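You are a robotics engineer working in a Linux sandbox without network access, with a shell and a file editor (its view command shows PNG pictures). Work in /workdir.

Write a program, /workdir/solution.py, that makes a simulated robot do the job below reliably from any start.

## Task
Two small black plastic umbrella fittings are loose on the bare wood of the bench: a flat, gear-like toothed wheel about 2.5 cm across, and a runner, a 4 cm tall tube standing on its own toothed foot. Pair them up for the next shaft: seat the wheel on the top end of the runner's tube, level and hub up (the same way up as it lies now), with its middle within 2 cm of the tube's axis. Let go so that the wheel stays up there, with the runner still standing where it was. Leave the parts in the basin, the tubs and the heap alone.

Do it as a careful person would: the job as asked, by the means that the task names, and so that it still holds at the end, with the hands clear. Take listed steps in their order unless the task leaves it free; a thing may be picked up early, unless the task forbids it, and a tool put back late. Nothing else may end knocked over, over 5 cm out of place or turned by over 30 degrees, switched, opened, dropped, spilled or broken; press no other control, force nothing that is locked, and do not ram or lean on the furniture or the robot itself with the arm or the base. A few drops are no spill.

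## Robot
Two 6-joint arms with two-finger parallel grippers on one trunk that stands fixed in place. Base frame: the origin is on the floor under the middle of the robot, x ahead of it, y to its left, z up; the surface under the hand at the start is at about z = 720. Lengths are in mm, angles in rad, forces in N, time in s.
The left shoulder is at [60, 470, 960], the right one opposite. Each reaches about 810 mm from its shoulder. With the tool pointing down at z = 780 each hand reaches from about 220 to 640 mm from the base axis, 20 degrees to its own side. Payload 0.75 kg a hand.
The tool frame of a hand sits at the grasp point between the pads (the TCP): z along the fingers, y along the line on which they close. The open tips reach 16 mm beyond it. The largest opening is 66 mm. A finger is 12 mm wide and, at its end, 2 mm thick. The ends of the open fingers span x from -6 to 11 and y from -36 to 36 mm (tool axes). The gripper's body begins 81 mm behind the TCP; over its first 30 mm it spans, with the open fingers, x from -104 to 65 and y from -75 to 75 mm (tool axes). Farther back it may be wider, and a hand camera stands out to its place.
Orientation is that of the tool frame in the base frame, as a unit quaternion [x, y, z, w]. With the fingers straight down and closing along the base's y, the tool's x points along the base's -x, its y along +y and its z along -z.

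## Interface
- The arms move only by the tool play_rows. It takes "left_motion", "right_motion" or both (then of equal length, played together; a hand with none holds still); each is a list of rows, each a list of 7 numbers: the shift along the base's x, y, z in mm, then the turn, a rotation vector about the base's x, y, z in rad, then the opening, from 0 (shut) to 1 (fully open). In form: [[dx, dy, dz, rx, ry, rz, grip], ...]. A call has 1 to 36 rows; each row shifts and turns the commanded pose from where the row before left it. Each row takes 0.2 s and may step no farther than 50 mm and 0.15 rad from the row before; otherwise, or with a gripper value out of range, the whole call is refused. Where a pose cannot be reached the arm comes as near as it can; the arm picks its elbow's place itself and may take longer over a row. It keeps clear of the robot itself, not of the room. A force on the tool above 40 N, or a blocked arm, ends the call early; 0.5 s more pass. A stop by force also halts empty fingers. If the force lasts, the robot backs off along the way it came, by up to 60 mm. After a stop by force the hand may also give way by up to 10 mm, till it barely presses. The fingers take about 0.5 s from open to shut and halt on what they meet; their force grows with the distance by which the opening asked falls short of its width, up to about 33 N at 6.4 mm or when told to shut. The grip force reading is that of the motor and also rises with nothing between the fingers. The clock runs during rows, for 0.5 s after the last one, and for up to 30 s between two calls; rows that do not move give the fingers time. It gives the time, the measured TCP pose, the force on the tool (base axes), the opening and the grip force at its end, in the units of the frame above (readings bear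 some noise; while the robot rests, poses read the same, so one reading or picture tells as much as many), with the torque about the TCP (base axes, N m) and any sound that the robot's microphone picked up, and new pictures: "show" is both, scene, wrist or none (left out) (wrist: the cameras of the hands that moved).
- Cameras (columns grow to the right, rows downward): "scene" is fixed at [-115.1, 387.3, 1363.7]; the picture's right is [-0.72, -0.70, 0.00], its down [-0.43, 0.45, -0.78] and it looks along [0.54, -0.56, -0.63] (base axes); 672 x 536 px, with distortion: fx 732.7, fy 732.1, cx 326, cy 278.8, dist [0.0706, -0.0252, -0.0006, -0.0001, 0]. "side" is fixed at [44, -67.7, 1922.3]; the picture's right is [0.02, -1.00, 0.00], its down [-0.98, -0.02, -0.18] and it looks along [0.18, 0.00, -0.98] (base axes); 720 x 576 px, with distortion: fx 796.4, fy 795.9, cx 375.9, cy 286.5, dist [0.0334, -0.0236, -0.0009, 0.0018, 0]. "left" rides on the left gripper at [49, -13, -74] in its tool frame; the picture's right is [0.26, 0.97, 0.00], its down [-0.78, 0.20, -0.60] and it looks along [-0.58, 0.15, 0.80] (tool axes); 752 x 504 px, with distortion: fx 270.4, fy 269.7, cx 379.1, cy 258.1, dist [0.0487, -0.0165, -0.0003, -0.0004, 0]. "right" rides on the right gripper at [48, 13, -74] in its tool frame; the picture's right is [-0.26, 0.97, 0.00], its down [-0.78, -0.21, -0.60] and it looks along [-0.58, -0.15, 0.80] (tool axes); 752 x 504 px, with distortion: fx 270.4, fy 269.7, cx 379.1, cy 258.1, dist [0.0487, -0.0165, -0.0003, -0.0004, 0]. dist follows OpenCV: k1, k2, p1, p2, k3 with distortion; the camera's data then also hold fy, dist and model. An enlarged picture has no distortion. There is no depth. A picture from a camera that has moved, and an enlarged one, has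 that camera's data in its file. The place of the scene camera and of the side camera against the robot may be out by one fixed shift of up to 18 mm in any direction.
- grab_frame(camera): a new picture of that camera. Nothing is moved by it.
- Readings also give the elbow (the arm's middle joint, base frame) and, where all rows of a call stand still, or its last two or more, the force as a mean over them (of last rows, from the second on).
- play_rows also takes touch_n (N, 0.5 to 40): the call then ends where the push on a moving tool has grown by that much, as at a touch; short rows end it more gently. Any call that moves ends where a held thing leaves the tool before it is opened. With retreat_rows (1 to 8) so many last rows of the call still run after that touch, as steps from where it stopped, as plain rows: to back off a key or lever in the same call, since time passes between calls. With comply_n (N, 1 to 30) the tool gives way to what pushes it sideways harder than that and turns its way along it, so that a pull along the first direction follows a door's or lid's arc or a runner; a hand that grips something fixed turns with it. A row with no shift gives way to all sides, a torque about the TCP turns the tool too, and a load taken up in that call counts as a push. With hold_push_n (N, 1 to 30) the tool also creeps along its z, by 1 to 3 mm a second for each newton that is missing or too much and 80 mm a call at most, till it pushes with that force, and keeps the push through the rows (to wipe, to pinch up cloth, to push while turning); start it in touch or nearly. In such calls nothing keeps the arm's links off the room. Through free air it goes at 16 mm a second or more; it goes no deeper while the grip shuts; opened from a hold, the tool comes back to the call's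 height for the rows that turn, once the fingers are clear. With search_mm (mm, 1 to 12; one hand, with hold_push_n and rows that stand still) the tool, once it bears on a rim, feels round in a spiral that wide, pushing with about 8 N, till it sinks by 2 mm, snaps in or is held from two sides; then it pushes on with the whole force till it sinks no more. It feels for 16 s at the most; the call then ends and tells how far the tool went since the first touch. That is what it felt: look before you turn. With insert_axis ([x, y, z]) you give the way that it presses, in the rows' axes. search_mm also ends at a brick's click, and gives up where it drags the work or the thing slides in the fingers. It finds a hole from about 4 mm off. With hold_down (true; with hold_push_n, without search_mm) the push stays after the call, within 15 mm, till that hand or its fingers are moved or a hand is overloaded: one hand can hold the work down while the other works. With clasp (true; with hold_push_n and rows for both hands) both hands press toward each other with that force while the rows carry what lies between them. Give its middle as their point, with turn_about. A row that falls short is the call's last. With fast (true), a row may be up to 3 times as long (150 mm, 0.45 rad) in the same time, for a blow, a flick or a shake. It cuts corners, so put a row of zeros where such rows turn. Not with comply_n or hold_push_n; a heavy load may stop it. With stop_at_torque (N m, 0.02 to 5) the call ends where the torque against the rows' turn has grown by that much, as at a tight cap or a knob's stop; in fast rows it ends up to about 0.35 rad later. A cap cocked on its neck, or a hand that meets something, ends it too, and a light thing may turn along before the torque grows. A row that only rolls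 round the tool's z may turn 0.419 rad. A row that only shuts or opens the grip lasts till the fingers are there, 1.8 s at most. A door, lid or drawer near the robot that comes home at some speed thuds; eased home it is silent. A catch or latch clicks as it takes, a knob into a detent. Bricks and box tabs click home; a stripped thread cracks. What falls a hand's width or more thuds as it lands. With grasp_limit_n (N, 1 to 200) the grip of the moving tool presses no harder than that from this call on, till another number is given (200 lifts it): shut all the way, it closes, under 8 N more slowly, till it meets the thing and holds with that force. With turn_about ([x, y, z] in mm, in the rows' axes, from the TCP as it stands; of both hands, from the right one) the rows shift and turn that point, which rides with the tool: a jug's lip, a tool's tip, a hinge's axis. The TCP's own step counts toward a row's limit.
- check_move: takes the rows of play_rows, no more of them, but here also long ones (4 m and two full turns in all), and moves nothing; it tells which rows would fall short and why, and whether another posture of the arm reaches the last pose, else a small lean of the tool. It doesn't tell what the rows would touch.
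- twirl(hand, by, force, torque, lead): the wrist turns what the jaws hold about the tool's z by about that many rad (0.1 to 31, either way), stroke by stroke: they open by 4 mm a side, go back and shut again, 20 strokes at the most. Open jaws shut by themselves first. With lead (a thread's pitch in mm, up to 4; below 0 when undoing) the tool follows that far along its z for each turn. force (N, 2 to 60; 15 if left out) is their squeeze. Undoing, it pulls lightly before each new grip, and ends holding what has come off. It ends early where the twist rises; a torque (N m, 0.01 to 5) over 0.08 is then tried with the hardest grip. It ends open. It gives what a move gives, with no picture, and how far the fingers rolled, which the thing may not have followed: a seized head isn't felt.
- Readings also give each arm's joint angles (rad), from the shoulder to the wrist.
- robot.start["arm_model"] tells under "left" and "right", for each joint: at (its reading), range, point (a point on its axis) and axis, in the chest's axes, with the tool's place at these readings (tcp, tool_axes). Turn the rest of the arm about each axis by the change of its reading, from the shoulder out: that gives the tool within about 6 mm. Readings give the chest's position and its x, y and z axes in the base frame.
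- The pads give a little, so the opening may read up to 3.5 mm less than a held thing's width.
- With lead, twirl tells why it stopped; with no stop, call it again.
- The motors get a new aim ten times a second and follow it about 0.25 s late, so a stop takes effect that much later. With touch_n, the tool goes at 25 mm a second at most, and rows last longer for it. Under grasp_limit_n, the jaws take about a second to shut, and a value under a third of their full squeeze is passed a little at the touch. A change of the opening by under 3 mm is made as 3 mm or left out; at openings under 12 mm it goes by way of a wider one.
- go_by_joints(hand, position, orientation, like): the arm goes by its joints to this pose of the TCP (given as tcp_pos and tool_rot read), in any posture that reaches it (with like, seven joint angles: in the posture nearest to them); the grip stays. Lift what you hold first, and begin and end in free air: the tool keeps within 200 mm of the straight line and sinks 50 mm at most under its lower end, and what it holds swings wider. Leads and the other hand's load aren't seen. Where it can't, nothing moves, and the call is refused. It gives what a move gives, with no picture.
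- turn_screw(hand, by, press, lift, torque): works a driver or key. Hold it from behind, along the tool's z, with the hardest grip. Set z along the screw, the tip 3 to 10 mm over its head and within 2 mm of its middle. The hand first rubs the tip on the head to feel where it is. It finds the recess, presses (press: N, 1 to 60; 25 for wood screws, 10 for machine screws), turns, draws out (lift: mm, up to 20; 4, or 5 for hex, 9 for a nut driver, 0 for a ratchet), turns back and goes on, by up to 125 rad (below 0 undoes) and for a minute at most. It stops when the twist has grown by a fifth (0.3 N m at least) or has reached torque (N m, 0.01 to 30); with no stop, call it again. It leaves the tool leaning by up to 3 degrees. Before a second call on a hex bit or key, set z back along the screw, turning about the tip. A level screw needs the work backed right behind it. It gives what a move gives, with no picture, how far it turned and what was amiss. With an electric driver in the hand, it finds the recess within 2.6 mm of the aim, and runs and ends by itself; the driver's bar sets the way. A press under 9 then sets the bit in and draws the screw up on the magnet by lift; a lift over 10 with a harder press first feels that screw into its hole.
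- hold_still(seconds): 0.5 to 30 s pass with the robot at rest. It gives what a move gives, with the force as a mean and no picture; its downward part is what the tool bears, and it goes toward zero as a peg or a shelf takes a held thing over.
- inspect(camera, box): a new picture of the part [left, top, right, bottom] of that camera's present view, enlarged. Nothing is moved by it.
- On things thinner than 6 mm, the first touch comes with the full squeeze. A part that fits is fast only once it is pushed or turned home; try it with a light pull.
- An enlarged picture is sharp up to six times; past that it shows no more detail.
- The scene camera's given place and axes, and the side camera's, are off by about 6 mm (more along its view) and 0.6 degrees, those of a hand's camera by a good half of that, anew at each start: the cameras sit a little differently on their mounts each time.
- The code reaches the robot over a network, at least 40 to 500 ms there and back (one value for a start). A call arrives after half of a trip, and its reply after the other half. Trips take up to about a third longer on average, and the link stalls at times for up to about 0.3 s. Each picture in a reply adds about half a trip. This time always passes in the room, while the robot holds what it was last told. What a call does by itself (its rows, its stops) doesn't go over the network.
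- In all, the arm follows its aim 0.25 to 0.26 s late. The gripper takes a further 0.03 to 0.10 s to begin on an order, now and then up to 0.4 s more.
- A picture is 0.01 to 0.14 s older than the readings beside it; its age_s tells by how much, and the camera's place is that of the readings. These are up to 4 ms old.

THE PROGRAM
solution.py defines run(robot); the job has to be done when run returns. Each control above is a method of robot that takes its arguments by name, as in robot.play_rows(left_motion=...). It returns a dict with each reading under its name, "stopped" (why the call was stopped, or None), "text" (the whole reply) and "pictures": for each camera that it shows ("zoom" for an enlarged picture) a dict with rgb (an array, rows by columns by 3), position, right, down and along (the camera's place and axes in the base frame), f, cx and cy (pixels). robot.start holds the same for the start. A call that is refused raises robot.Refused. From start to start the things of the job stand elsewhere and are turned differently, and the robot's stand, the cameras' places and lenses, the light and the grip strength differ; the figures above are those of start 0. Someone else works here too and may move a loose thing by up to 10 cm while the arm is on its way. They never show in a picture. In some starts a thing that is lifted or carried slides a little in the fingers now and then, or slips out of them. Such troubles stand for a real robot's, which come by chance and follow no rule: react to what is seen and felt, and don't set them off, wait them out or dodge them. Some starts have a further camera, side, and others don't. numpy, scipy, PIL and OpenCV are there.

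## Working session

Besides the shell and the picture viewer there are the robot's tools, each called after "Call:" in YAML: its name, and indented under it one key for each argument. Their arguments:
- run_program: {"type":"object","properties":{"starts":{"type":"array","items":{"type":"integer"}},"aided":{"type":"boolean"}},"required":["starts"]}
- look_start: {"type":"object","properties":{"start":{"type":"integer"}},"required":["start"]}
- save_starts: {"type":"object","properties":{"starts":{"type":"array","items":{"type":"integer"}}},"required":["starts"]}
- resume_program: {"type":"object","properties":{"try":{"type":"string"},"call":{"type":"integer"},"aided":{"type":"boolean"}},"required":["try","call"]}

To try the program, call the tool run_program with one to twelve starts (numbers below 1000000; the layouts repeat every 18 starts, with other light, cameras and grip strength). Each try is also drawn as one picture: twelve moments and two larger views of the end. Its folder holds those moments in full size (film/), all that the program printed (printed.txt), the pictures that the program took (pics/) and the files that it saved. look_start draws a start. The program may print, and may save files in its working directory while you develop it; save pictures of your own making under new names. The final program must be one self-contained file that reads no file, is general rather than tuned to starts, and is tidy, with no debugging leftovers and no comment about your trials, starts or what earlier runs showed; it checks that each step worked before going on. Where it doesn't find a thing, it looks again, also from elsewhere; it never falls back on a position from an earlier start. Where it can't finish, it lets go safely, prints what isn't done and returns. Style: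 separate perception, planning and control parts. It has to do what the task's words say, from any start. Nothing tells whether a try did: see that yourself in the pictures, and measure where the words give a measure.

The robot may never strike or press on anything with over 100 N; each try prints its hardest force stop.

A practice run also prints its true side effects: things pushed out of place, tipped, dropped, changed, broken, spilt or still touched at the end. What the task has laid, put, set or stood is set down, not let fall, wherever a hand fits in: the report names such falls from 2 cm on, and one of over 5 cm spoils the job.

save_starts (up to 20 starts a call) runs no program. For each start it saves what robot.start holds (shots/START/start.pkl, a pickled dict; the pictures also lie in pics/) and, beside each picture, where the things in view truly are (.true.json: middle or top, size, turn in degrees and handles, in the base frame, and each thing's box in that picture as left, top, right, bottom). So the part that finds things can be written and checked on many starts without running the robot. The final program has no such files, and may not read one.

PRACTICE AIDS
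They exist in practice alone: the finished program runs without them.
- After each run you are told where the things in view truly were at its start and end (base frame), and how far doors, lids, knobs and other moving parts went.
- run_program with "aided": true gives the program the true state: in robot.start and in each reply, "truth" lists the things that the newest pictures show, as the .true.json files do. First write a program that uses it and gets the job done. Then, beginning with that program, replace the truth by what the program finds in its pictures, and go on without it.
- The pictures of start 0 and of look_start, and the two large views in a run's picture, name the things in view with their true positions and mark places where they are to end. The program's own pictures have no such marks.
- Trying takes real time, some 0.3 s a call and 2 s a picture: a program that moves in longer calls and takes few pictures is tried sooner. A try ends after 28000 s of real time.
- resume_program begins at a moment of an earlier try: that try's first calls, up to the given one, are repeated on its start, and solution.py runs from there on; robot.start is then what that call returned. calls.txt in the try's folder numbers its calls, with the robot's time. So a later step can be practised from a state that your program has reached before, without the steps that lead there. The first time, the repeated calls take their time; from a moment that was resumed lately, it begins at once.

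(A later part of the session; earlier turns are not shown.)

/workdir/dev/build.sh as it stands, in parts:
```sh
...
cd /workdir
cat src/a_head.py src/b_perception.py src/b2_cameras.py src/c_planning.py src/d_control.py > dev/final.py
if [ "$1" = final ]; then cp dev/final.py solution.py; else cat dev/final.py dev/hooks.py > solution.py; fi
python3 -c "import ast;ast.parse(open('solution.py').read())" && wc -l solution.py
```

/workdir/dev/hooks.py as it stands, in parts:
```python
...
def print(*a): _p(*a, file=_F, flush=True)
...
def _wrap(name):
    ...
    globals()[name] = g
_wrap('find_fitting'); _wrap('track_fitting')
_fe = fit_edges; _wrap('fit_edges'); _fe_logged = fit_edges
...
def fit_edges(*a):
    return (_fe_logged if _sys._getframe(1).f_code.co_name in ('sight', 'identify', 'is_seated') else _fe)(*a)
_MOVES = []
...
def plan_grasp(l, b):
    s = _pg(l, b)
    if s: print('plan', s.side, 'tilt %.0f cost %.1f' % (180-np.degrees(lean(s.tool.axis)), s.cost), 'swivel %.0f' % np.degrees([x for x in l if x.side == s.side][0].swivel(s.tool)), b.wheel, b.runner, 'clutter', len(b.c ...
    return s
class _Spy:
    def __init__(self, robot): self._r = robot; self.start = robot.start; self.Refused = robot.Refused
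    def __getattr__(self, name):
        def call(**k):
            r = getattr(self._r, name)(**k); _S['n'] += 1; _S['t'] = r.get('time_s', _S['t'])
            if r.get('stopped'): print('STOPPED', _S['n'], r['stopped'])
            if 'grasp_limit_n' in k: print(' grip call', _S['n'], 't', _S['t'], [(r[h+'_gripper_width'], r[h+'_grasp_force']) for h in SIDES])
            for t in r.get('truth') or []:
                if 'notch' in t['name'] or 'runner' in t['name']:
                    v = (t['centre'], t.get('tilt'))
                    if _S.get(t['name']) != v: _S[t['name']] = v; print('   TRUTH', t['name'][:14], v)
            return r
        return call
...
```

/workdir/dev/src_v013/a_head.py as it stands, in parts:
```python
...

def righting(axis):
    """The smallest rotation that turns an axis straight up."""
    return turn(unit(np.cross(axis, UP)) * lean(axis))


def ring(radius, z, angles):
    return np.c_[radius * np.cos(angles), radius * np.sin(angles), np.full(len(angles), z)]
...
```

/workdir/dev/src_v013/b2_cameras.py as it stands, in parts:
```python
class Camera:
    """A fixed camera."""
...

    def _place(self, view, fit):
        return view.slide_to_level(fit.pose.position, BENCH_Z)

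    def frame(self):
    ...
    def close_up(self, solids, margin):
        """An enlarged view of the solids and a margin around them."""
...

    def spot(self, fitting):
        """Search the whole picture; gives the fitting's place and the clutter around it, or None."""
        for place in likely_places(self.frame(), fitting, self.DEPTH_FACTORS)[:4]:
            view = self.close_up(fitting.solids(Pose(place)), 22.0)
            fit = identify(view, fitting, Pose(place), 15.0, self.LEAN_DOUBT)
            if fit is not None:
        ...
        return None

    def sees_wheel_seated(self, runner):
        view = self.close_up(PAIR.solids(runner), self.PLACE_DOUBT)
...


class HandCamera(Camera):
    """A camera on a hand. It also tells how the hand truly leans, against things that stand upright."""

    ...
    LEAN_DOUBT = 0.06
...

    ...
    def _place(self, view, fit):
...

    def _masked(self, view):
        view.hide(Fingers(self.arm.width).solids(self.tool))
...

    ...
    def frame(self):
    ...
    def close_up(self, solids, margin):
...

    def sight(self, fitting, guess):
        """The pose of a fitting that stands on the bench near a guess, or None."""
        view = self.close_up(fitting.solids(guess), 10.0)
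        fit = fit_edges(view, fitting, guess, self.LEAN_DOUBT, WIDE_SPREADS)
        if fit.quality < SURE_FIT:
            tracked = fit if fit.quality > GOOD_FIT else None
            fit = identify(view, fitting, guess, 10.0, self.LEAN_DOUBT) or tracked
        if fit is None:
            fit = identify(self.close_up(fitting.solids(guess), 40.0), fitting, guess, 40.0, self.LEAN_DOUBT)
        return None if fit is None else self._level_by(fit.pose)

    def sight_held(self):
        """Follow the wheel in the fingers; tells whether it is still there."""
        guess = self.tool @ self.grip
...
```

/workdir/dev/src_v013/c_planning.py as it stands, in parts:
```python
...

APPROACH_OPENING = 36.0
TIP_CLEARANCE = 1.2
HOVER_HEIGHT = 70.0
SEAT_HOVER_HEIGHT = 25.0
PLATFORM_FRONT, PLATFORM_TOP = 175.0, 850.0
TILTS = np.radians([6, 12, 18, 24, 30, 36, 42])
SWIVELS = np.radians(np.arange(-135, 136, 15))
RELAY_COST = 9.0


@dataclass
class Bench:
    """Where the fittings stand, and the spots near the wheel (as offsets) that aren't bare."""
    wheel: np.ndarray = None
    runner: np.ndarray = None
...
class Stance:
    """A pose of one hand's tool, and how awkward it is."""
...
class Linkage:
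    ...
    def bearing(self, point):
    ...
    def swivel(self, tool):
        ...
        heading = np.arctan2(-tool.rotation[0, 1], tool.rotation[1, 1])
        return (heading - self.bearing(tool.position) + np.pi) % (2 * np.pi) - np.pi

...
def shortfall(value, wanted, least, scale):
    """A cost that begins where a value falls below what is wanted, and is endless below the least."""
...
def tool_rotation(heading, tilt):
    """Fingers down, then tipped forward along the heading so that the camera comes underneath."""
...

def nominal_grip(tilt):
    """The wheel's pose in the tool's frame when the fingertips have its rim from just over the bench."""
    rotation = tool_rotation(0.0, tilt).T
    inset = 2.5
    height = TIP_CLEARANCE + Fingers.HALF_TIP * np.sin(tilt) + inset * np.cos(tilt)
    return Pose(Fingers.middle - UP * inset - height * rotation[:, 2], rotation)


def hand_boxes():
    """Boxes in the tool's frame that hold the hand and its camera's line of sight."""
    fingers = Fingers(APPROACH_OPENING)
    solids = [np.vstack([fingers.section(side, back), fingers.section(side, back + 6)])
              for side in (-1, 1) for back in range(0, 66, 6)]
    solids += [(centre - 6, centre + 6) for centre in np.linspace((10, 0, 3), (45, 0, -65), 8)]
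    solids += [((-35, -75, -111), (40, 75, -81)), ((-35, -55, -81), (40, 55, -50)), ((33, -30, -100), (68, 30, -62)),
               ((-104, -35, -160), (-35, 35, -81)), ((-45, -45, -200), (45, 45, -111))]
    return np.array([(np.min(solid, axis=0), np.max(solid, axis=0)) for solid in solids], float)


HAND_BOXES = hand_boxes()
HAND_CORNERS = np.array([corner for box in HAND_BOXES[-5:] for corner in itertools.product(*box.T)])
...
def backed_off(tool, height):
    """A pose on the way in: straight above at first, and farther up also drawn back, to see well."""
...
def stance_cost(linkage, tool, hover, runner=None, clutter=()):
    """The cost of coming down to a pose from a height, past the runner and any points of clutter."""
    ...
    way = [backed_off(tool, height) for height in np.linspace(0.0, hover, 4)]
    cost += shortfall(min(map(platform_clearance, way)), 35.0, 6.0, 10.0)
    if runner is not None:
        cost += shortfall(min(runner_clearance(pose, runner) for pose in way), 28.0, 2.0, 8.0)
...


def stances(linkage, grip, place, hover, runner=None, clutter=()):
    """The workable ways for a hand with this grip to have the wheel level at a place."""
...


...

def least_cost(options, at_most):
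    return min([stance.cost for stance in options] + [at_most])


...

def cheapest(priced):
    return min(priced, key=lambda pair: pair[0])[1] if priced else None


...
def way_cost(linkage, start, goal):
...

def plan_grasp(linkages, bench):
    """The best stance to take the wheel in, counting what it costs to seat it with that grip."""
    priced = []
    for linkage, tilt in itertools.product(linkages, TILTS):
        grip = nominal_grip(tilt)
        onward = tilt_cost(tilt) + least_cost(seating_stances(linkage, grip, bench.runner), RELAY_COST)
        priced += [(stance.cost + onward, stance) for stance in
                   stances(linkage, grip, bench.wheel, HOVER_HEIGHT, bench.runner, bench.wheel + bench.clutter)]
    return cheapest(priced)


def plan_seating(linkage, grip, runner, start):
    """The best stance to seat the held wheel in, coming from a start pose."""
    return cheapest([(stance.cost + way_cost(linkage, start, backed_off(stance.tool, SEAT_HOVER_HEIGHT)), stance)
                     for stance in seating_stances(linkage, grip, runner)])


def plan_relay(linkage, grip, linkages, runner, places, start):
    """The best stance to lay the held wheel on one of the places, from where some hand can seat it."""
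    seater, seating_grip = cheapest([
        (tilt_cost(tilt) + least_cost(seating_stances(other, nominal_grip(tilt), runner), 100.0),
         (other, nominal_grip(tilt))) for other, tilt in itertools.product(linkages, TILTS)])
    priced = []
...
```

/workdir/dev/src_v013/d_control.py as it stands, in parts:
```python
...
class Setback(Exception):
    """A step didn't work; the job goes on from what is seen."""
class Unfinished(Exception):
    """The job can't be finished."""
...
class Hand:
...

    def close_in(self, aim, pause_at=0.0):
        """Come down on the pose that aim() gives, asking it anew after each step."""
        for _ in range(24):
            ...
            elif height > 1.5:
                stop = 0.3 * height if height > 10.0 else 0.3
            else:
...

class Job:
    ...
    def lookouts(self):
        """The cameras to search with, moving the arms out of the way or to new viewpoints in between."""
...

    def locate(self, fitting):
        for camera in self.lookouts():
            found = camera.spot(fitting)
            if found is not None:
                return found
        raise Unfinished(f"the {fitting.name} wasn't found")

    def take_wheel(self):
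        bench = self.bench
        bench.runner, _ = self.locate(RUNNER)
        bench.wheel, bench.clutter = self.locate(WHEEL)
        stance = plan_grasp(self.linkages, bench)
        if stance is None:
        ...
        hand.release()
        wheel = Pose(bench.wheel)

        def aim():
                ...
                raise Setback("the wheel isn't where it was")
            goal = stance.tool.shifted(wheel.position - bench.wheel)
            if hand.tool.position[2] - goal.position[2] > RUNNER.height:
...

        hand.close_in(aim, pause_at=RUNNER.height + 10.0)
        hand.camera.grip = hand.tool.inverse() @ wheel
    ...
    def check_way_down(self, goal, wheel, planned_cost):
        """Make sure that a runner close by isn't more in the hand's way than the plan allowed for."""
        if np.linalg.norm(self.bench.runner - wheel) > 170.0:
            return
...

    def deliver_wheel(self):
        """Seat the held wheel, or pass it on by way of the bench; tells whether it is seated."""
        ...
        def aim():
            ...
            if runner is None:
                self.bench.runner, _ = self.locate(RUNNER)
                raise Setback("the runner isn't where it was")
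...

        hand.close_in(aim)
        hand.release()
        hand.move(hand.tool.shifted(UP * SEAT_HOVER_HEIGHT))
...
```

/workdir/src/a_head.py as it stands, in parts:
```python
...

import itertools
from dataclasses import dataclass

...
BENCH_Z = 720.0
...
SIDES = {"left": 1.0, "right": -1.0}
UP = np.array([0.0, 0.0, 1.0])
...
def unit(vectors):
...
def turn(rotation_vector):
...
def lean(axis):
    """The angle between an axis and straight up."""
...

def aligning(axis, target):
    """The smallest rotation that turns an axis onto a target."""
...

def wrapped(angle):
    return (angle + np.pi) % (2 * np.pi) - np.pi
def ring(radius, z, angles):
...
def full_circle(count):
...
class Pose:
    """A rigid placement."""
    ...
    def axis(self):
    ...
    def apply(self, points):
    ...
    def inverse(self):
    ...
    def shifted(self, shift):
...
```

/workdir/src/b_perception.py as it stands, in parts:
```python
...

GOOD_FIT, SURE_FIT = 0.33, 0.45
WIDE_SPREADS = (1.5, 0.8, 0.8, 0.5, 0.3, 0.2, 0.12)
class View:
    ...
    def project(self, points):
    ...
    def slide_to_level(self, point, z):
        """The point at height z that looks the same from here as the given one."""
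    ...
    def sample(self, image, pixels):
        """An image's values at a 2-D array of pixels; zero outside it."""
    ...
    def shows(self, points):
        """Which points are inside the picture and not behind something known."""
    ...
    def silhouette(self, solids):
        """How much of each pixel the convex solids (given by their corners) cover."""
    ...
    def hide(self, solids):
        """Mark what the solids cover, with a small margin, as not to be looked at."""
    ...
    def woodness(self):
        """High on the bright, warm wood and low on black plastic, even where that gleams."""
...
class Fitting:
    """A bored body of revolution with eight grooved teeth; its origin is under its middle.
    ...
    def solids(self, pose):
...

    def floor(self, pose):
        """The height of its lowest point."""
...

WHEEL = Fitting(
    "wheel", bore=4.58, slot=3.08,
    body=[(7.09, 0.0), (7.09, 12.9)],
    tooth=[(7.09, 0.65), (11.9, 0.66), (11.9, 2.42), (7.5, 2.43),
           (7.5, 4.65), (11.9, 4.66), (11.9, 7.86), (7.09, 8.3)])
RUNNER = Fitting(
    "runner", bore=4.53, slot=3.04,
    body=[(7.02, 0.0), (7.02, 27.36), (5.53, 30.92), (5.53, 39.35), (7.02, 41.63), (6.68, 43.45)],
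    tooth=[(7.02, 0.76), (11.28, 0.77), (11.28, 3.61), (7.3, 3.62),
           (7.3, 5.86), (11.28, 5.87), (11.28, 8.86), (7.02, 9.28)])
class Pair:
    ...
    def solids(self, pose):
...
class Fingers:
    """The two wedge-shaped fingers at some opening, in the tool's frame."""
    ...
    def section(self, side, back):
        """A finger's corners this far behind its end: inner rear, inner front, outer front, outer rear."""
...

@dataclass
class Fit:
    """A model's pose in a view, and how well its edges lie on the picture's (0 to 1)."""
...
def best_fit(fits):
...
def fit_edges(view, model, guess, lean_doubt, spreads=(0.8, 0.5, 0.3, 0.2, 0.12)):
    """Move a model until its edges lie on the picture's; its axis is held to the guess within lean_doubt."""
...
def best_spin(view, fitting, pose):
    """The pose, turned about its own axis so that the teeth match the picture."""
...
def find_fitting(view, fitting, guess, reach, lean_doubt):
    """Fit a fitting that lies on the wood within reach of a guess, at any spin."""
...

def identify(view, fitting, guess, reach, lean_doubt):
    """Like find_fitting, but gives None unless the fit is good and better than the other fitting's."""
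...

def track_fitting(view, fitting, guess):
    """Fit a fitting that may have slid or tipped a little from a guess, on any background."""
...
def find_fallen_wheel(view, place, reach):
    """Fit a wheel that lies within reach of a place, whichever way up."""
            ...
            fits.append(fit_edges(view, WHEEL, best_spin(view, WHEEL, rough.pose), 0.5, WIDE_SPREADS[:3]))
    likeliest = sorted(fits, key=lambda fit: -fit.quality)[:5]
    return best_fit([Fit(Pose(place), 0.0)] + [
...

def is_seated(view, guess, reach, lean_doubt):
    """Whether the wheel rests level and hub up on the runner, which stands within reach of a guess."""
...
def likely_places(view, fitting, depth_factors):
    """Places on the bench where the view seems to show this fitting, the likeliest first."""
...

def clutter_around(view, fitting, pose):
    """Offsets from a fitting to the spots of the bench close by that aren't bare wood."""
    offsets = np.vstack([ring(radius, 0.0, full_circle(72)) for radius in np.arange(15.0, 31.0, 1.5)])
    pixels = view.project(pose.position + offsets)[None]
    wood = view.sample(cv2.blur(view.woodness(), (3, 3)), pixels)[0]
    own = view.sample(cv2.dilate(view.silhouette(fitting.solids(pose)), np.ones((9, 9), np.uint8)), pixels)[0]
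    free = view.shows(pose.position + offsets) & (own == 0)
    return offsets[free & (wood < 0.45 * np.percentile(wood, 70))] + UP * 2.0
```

View /workdir/dev/a.png

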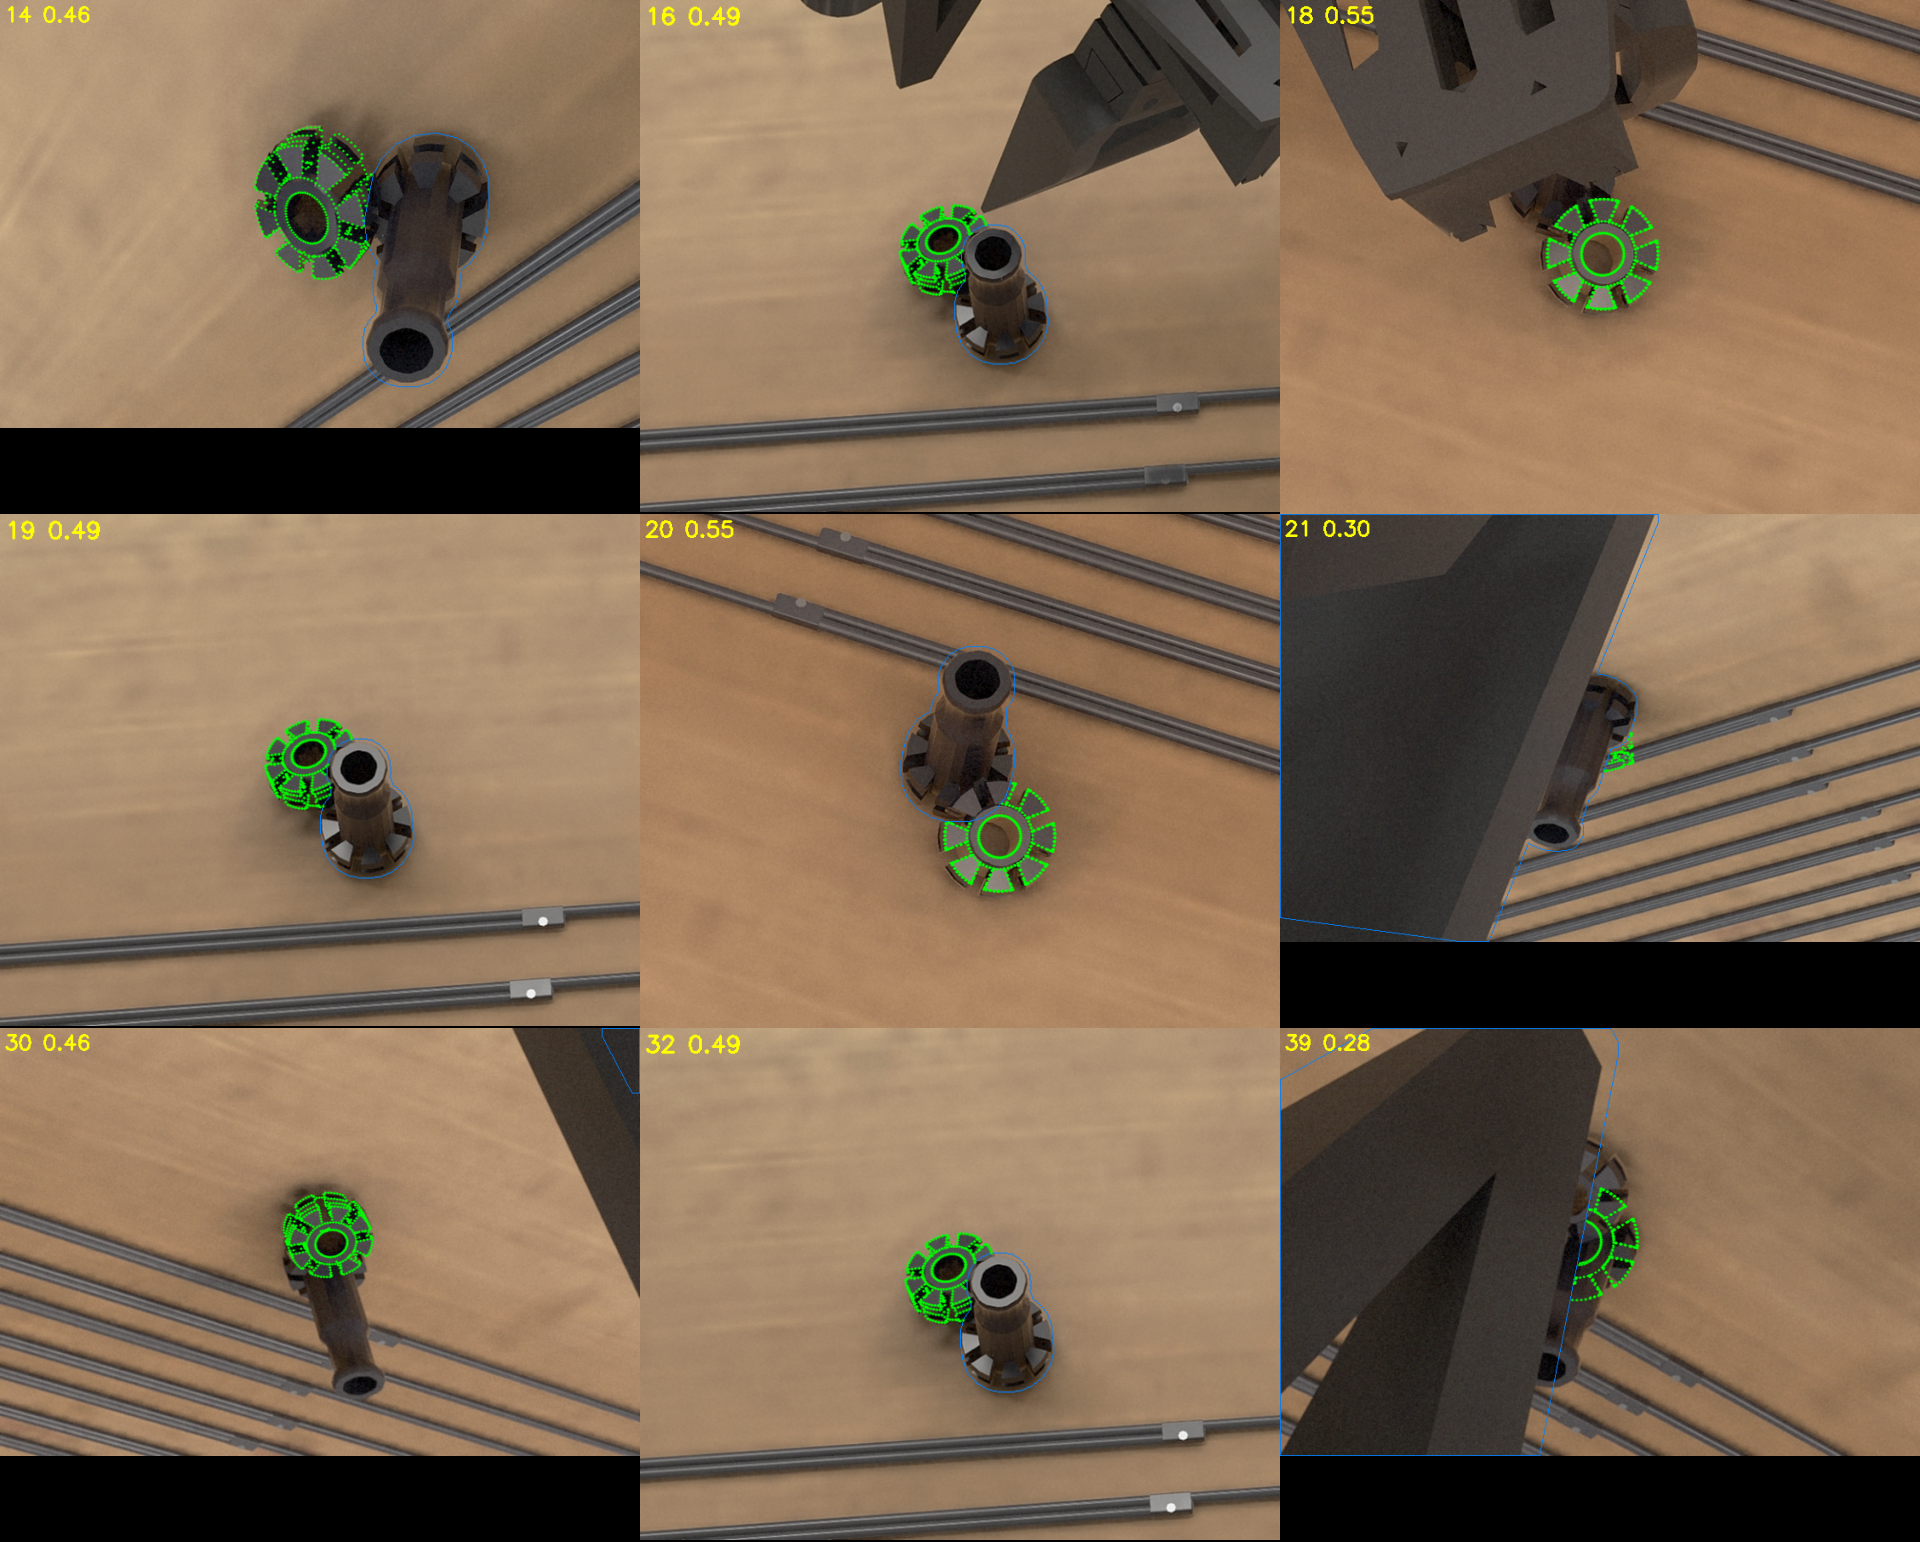

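```bash
cd /workdir; python3 - <<'EOF'
def cut(s,a,b): return s[s.index(a):s.index(b)]
p='src/b_perception.py'; s=open(p).read()
s=s.replace("GOOD_FIT, SURE_FIT = 0.33, 0.45","FAIR_FIT, GOOD_FIT, SURE_FIT = 0.33, 0.40, 0.45")
head,tail=s.split("FAIR_FIT, GOOD_FIT, SURE_FIT = 0.33, 0.40, 0.45")
s=head+"FAIR_FIT, GOOD_FIT, SURE_FIT = 0.33, 0.40, 0.45"+tail.replace("GOOD_FIT","FAIR_FIT")
s=s.replace(cut(s,'    def floor(self','WHEEL = Fitting('),'''    def footprint(self, pose):
        """The point under its middle, as low as its lowest point."""
        return np.r_[pose.apply(self.middle)[:2], np.vstack(self.solids(pose))[:, 2].min()]

    def resting(self, rotation):
        """Its pose when it lies on the origin, so rotated."""
        return Pose(-self.footprint(Pose((0, 0, 0), rotation)), rotation)


''')
s=s.replace(cut(s,'def identify(','def track_fitting('),'''def confirmed(view, fitting, fit, lean_doubt):
    """The fit, or None if it is poor or the other fitting fits the same place better."""
    if fit.quality < FAIR_FIT:
        return None
    rival = fit_edges(view, RUNNER if fitting is WHEEL else WHEEL, fit.pose, lean_doubt, WIDE_SPREADS)
    return fit if fit.quality > rival.quality else None


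def identify(view, fitting, guess, reach, lean_doubt):
    return confirmed(view, fitting, find_fitting(view, fitting, guess, reach, lean_doubt), lean_doubt)


''')
s=s.replace(cut(s,'    likeliest = sorted(fits','def is_seated('),'''    fits = [fit_edges(view, WHEEL, best_spin(view, WHEEL, fit.pose), 0.5, WIDE_SPREADS[1:])
            for fit in sorted(fits, key=lambda fit: -fit.quality)[:5]]
    return best_fit([Fit(Pose(place), 0.0)] + [fit for fit in fits if fit.quality > GOOD_FIT])


def settling(axis):
    """The small rotation that makes a thing lie flat or stand on edge, unless it clearly leans."""
    excess = (lean(axis) + np.pi / 4) % (np.pi / 2) - np.pi / 4
    return turn(unit(np.cross(axis, UP)) * excess) if abs(excess) < 0.17 else np.eye(3)


''')
s=s.replace(s[s.index('def clutter_around('):],'''def clutter_around(view, fitting, pose):
    """Offsets from a fitting's footprint to the spots of the bench close by that aren't bare wood."""
    offsets = np.vstack([ring(radius, 0.0, full_circle(72)) for radius in np.arange(15.0, 31.0, 1.5)])
    spots = fitting.footprint(pose) + offsets
    pixels = view.project(spots)[None]
    wood = view.sample(cv2.blur(view.woodness(), (3, 3)), pixels)[0]
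    own = view.sample(cv2.dilate(view.silhouette(fitting.solids(pose)), np.ones((9, 9), np.uint8)), pixels)[0]
    return offsets[view.shows(spots) & (own == 0) & (wood < 0.45 * np.percentile(wood, 70))] + UP * 2.0


@dataclass
class Bench:
    """What was last seen: the wheel's pose, the runner's place, and spots near the wheel that aren't bare."""
    wheel: Pose = None
    runner: np.ndarray = None
    clutter: np.ndarray = None


''')
open(p,'w').write(s)

p='src/a_head.py'; s=open(p).read()
s=s.replace(cut(s,'def aligning(','def wrapped('),'''def righting(axis):
    """The smallest rotation that turns an axis straight up."""
    return turn(unit(np.cross(axis, UP)) * lean(axis))


''')
open(p,'w').write(s)

p='src/b2_cameras.py'; s=open(p).read()
s=s.replace("GOOD_FIT","FAIR_FIT")
s=s.replace('''    def _place(self, view, fit):
        return view.slide_to_level(fit.pose.position, BENCH_Z)
''','''    def _grounded(self, view, fitting, pose):
        """The pose of a seen fitting, given that it rests on the bench."""
        rest = fitting.resting(settling(pose.axis) @ pose.rotation)
        middle = view.slide_to_level(pose.apply(fitting.middle), BENCH_Z + rest.apply(fitting.middle)[2])
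        return rest.shifted((middle[0], middle[1], BENCH_Z))
''')
s=s.replace(cut(s,'    def spot(self','    def sees_wheel_seated'),'''    def spot_runner(self, bench):
        """Search the whole picture and note where the runner stands; tells whether it was found."""
        for place in likely_places(self.frame(), RUNNER, self.DEPTH_FACTORS)[:4]:
            view = self.close_up(RUNNER.solids(Pose(place)), 22.0)
            fit = identify(view, RUNNER, Pose(place), 15.0, self.LEAN_DOUBT)
            if fit is not None:
                bench.runner = self._grounded(view, RUNNER, fit.pose).position
                return True
        return False

    def spot_wheel(self, bench):
        """The same for the wheel, which may have fallen any way up, and against the runner."""
        for place in likely_places(self.frame(), WHEEL, self.DEPTH_FACTORS)[:4]:
            view = self.close_up(RUNNER.solids(Pose(place)), 25.0)
            runner = find_fitting(view, RUNNER, Pose(place), 35.0, self.LEAN_DOUBT)
            if runner.quality > GOOD_FIT:
                view.hide(RUNNER.solids(runner.pose))
                bench.runner = self._grounded(view, RUNNER, runner.pose).position
            fit = find_fitting(view, WHEEL, Pose(place), 15.0, self.LEAN_DOUBT)
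            if fit.quality < SURE_FIT:
                fit = best_fit([fit, find_fallen_wheel(view, place, 25.0)])
            if confirmed(view, WHEEL, fit, self.LEAN_DOUBT):
                bench.wheel = self._grounded(view, WHEEL, fit.pose)
                bench.clutter = WHEEL.footprint(bench.wheel) + clutter_around(view, WHEEL, fit.pose)
                return True
        return False

''')
s=s.replace(cut(s,'    def _place(self, view, fit):\n        return self._level_by','    def _masked'),'''    def _grounded(self, view, fitting, pose):
        """Correct the hand's lean so that a seen fitting rests as it must; gives the fitting's pose then."""
        local = self.mount @ view.pose.inverse() @ pose
        self.correction = settling((self.tool @ local).axis) @ self.correction
        return self.tool @ local

''')
s=s.replace("It also tells how the hand truly leans, against things that stand upright.","It also tells how the hand truly leans, against things that rest on the bench.")
s=s.replace(cut(s,'    def sight(self','    def sight_held'),'''    def sight(self, fitting, guess):
        """The pose of a fitting that rests on the bench near a guess, or None."""
        doubt = self.LEAN_DOUBT
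        view = self.close_up(fitting.solids(guess), 10.0)
        fit = fit_edges(view, fitting, guess, doubt, WIDE_SPREADS)
        if fit.quality < SURE_FIT:
            fit = confirmed(view, fitting, best_fit([fit, find_fitting(view, fitting, guess, 10.0, doubt)]), doubt)
        if fit is None:
            view = self.close_up(fitting.solids(guess), 40.0)
            fit = identify(view, fitting, guess, 40.0, doubt)
        return None if fit is None else self._grounded(view, fitting, fit.pose)

''')
open(p,'w').write(s)

p='src/c_planning.py'; s=open(p).read()
s=s.replace(cut(s,'APPROACH_OPENING = 36.0','@dataclass\nclass Stance'),'''APPROACH_OPENING = 36.0
HOVER_HEIGHT = 70.0
SEAT_HOVER_HEIGHT = 25.0
PLATFORM_FRONT, PLATFORM_TOP = 175.0, 850.0
SEATING_TILTS = np.radians([6, 12, 18, 24, 30, 36, 42])
TILTS = np.r_[np.radians([-40, -30, -15]), SEATING_TILTS, np.radians(50)]
SWIVELS = np.radians(np.arange(-135, 136, 15))
REGRASP_COST = 9.0
# How far a wheel may be tipped when it is laid down, and what that costs in further grasps. One that
# has fallen hub down is turned back in two steps, standing on its edge in between.
LAYING_TIPS = ((0.0, 0.0), (0.3, 2.0), (-0.3, 2.0), (np.pi / 2, 25.0), (-np.pi / 2, 25.0), (np.pi, 60.0))


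''')
s=s.replace("return (heading - self.bearing(tool.position) + np.pi) % (2 * np.pi) - np.pi","return wrapped(heading - self.bearing(tool.position))")
s=s.replace(cut(s,'def nominal_grip(','def hand_boxes('),'''def nominal_grip(tilt):
    """The wheel's pose in the tool's frame, with its rim between the fingertips and level at this tilt."""
    rotation = tool_rotation(0.0, tilt).T
    return Pose(Fingers.middle - UP * 5.0 - rotation @ (UP * 4.3), rotation)


def level_tilt(grip):
    """The tilt of the tool at which a held wheel is level and hub up."""
    return float(np.arctan2(-grip.axis[0], -grip.axis[2]))


def grasp(wheel, rotation):
    """The pose of a tool, so rotated, that has the wheel's rim as deep in its fingers as the bench allows."""
    tool = Pose(wheel.apply(UP * 4.3) - rotation @ (Fingers.middle - UP * 5.0), rotation)
    tips = tool.apply(Fingers(0.0).section(1, 0.0))
    return tool.shifted(UP * max(WHEEL.footprint(wheel)[2] - tips[:, 2].min(), 0.0))


''')
s=s.replace('''    solids += [((-35, -75, -111), (40, 75, -81)), ((-35, -55, -81), (40, 55, -50)), ((33, -30, -100), (68, 30, -62)),
               ((-104, -35, -160), (-35, 35, -81)), ((-45, -45, -200), (45, 45, -111))]''',
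'''    solids += [((-40, -75, -111), (35, 75, -81)), ((-35, -55, -81), (30, 55, -50)), ((33, -30, -95), (64, 30, -74)),
               ((-110, -35, -140), (-35, 35, -98)), ((-45, -45, -200), (45, 45, -111))]''')
s=s.replace('''    cost += shortfall(min(map(platform_clearance, way)), 35.0, 6.0, 10.0)
''','''    cost += shortfall(min(map(platform_clearance, way)), 40.0, 12.0, 10.0)
    cost += shortfall(tool.apply(HAND_CORNERS)[:, 2].min() - BENCH_Z, 30.0, 5.0, 10.0)
''')
s=s.replace(cut(s,'def stances(','def least_cost('),'''def stances(linkage, hold, place, hover, runner=None):
    """The workable ways to bring a level frame, which the tool holds at a pose, to a place."""
    swivel = linkage.swivel(Pose(place) @ hold.inverse())
    tools = [Pose(place, turn(UP * (wanted - swivel))) @ hold.inverse() for wanted in SWIVELS]
    options = [Stance(linkage.side, tool, stance_cost(linkage, tool, hover, runner)) for tool in tools]
    return [stance for stance in options if stance.cost < np.inf]


def seating_stances(linkage, grip, runner):
    """The ways to seat a held wheel. The camera sees best under it with the hand tipped a little."""
    tilt = level_tilt(grip)
    if not 0.0 < tilt < TILTS.max() + 0.05:
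        return []
    return [Stance(stance.side, stance.tool, stance.cost + ((tilt - 0.33) / 0.22) ** 2)
            for stance in stances(linkage, grip, runner + UP * RUNNER.height, SEAT_HOVER_HEIGHT)]


def laying_stances(linkage, grip, place, runner):
    """The ways to lay a held wheel on the bench, tipped about the line on which the fingers close."""
    closing = unit(grip.rotation[1] * (1, 1, 0))
    options = []
    for tip, price in LAYING_TIPS:
        tilt = wrapped(level_tilt(grip) - tip)
        allowed = np.clip(tilt, TILTS.min(), TILTS.max())
        if abs(tilt - allowed) < 0.12:
            hold = grip @ WHEEL.resting(turn(closing * (tip + tilt - allowed))).inverse()
            options += [Stance(stance.side, stance.tool, stance.cost + price + 20.0 * abs(tilt - allowed))
                        for stance in stances(linkage, hold, place, HOVER_HEIGHT, runner)]
    return options


''')
s=s.replace(cut(s,'def least_cost(','def cheapest('),'''def least_cost(options):
    return min([stance.cost for stance in options] + [100.0])


''')
s=s.replace(cut(s,'def plan_grasp(','def plan_seating('),'''def plan_grasp(linkages, bench):
    """The best stance to take the wheel in, counting what it costs to go on with that grip."""
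    @functools.lru_cache(maxsize=None)
    def onward_cost(linkage, degrees):
        grip = nominal_grip(np.radians(degrees))
        place = np.array([400.0, 200.0 * SIDES[linkage.side], BENCH_Z])
        return min(least_cost(seating_stances(linkage, grip, bench.runner)),
                   least_cost(laying_stances(linkage, grip, place, None)) + REGRASP_COST)

    priced = []
    for linkage, tilt, swivel in itertools.product(linkages, TILTS, SWIVELS):
        rotation = tool_rotation(linkage.bearing(bench.wheel.position) + swivel, tilt)
        if abs(rotation[:, 1] @ bench.wheel.axis) < 0.14:
            tool = grasp(bench.wheel, rotation)
            cost = stance_cost(linkage, tool, HOVER_HEIGHT, bench.runner, bench.clutter)
            if cost < np.inf:
                degrees = round(np.degrees(level_tilt(tool.inverse() @ bench.wheel)))
                priced.append((cost + onward_cost(linkage, degrees), Stance(linkage.side, tool, cost)))
    return cheapest(priced)


''')
s=s.replace(s[s.index('def plan_relay('):],'''def plan_laying(linkage, grip, linkages, runner, places, start):
    """The best stance to lay the held wheel on one of the places, from where some hand can seat it."""
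    seater, seating_grip = min(itertools.product(linkages, map(nominal_grip, SEATING_TILTS)),
                               key=lambda pair: least_cost(seating_stances(*pair, runner)))
    priced = []
    for place in places:
        onward = least_cost(stances(seater, seating_grip, place, HOVER_HEIGHT, runner))
        priced += [(stance.cost + onward, stance) for stance in laying_stances(linkage, grip, place, runner)]
    return cheapest([(cost + way_cost(linkage, start, backed_off(stance.tool, HOVER_HEIGHT)), stance)
                     for cost, stance in sorted(priced, key=lambda pair: pair[0])[:20]])


''')
open(p,'w').write(s)

p='src/a_head.py'; s=open(p).read()
s=s.replace("import itertools\n","import functools\nimport itertools\n"); open(p,'w').write(s)

p='src/d_control.py'; s=open(p).read()
s=s.replace('''    def close_in(self, aim, pause_at=0.0):
        """Come down on the pose that aim() gives, asking it anew after each step."""''','''    def close_in(self, aim, last_height, pause_at=0.0):
        """Come down on the pose that aim() gives, asking it anew after each step."""''')
s=s.replace("stop = 0.3 * height if height > 10.0 else 0.3","stop = 0.3 * height if height > 10.0 else last_height")
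s=s.replace(cut(s,'    def locate(self','        stance = plan_grasp('),'''    def locate(self, fitting):
        spot = Camera.spot_wheel if fitting is WHEEL else Camera.spot_runner
        if not any(spot(camera, self.bench) for camera in self.lookouts()):
            raise Unfinished(f"the {fitting.name} wasn't found")

    def take_wheel(self):
        bench = self.bench
        if bench.runner is None:
            self.locate(RUNNER)
        self.locate(WHEEL)
''')
s=s.replace("        wheel = Pose(bench.wheel)\n","        wheel = bench.wheel\n")
s=s.replace("goal = stance.tool.shifted(wheel.position - bench.wheel)","goal = grasp(wheel, stance.tool.rotation)")
s=s.replace("hand.close_in(aim, pause_at=RUNNER.height + 10.0)","hand.close_in(aim, last_height=-1.2, pause_at=RUNNER.height + 10.0)")
s=s.replace("        hand.close_in(aim)\n","        hand.close_in(aim, last_height=0.3)\n")
s=s.replace(cut(s,'        if np.linalg.norm(self.bench.runner - wheel) > 170.0:','    def deliver_wheel'),'''        if np.linalg.norm(self.bench.runner - wheel) < 170.0 and self.hand.camera.spot_runner(self.bench):
            if stance_cost(self.hand.linkage, goal, HOVER_HEIGHT, self.bench.runner) > planned_cost + 5.0:
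                raise Setback("the runner is in the way")

''')
s=s.replace("self.bench.runner, _ = self.locate(RUNNER)","self.locate(RUNNER)")
s=s.replace("plan_relay","plan_laying")
open(p,'w').write(s)

p='dev/hooks.py'; s=open(p).read()
s=s.replace("in ('sight', 'identify', 'is_seated')","in ('sight', 'confirmed', 'is_seated')")
s=s.replace("_wrap('find_fitting');","_ffw = find_fallen_wheel\ndef _ff(view, model, guess, reach): return _ffw(view, guess.position, reach)\n_wrap('_ff')\ndef find_fallen_wheel(view, place, reach): return _ff(view, WHEEL, Pose(place), reach)\n_wrap('find_fitting');")
s=s.replace("b.wheel, b.runner, 'clutter'","b.wheel.position, 'lean %.0f' % np.degrees(lean(b.wheel.axis)), 'lt %.0f' % np.degrees(level_tilt(s.tool.inverse() @ b.wheel)), b.runner, 'clutter'")
s=s.replace("class _Spy:","""_pl = plan_laying
def plan_laying(l, g, *a):
    s = _pl(l, g, *a)
    if s: print('lay', s.side, 'tilt %.0f cost %.1f' % (180-np.degrees(lean(s.tool.axis)), s.cost), 'swivel %.0f' % np.degrees(l.swivel(s.tool)), (s.tool @ g).position, 'lean %.0f' % np.degrees(lean((s.tool @ g).axis)))
    return s
class _Spy:""")
open(p,'w').write(s)
EOF
dev/build.sh; cat dev/t_plan.py | head -40; grep -h "^  \[" runs/013_*/log.txt | awk '$5>0.43' | sed 's/.*lean \([0-9.]*\).*/\1/' | sort -n | tail -5
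```

```text
1433 solution.py
import pickle,json,time,sys
exec(''.join(open(f'src/{n}.py').read() for n in ('a_head','b_perception','c_planning')))
np.set_printoptions(precision=1,suppress=True,linewidth=200)
for i in range(18):
    s=pickle.load(open(f'shots/{i}/start.pkl','rb'))
    th=json.load(open(f'shots/{i}/pics/000_scene.true.json'))['things']
    W=np.array([t for t in th if 'notch' in t['name']][0]['centre']);R=np.array([t for t in th if 'runner' in t['name']][0]['centre']); W[2]=R[2]=720
    L={h:Linkage(s,h) for h in SIDES}
    b=Bench(W,R,np.zeros((0,3))); t=time.time()
    g=plan_grasp(L.values(),b); t=time.time()-t
    l=L[g.side]; grip=g.tool.inverse()@Pose(W); p=plan_seating(l,grip,R)
    way=plan_way(l,backed_off(g.tool,70),backed_off(p.tool,25))
    print(i,W[:2],R[:2],g.side,'tilt %.0f swivel %.0f cost %.1f'%(180-np.degrees(lean(g.tool.axis)),np.degrees(l.swivel(g.tool)),g.cost),'plat %.0f run %.0f'%(platform_clearance(g.tool),runner_clearance(g.tool,R)),'| seat swivel %.0f cost %.1f'%(np.degrees(l.swivel(p.tool)),p.cost),'way',len(way),'%.0f'%max(w.position[2] for w in way),'strain %.1f'%max(l.strain(w) for w in way),'%.2fs'%t)
print(l.lengths, tool_rotation(0,0), tool_rotation(0,0.3))
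3.1
3.1
3.3
4.2
5.9
```

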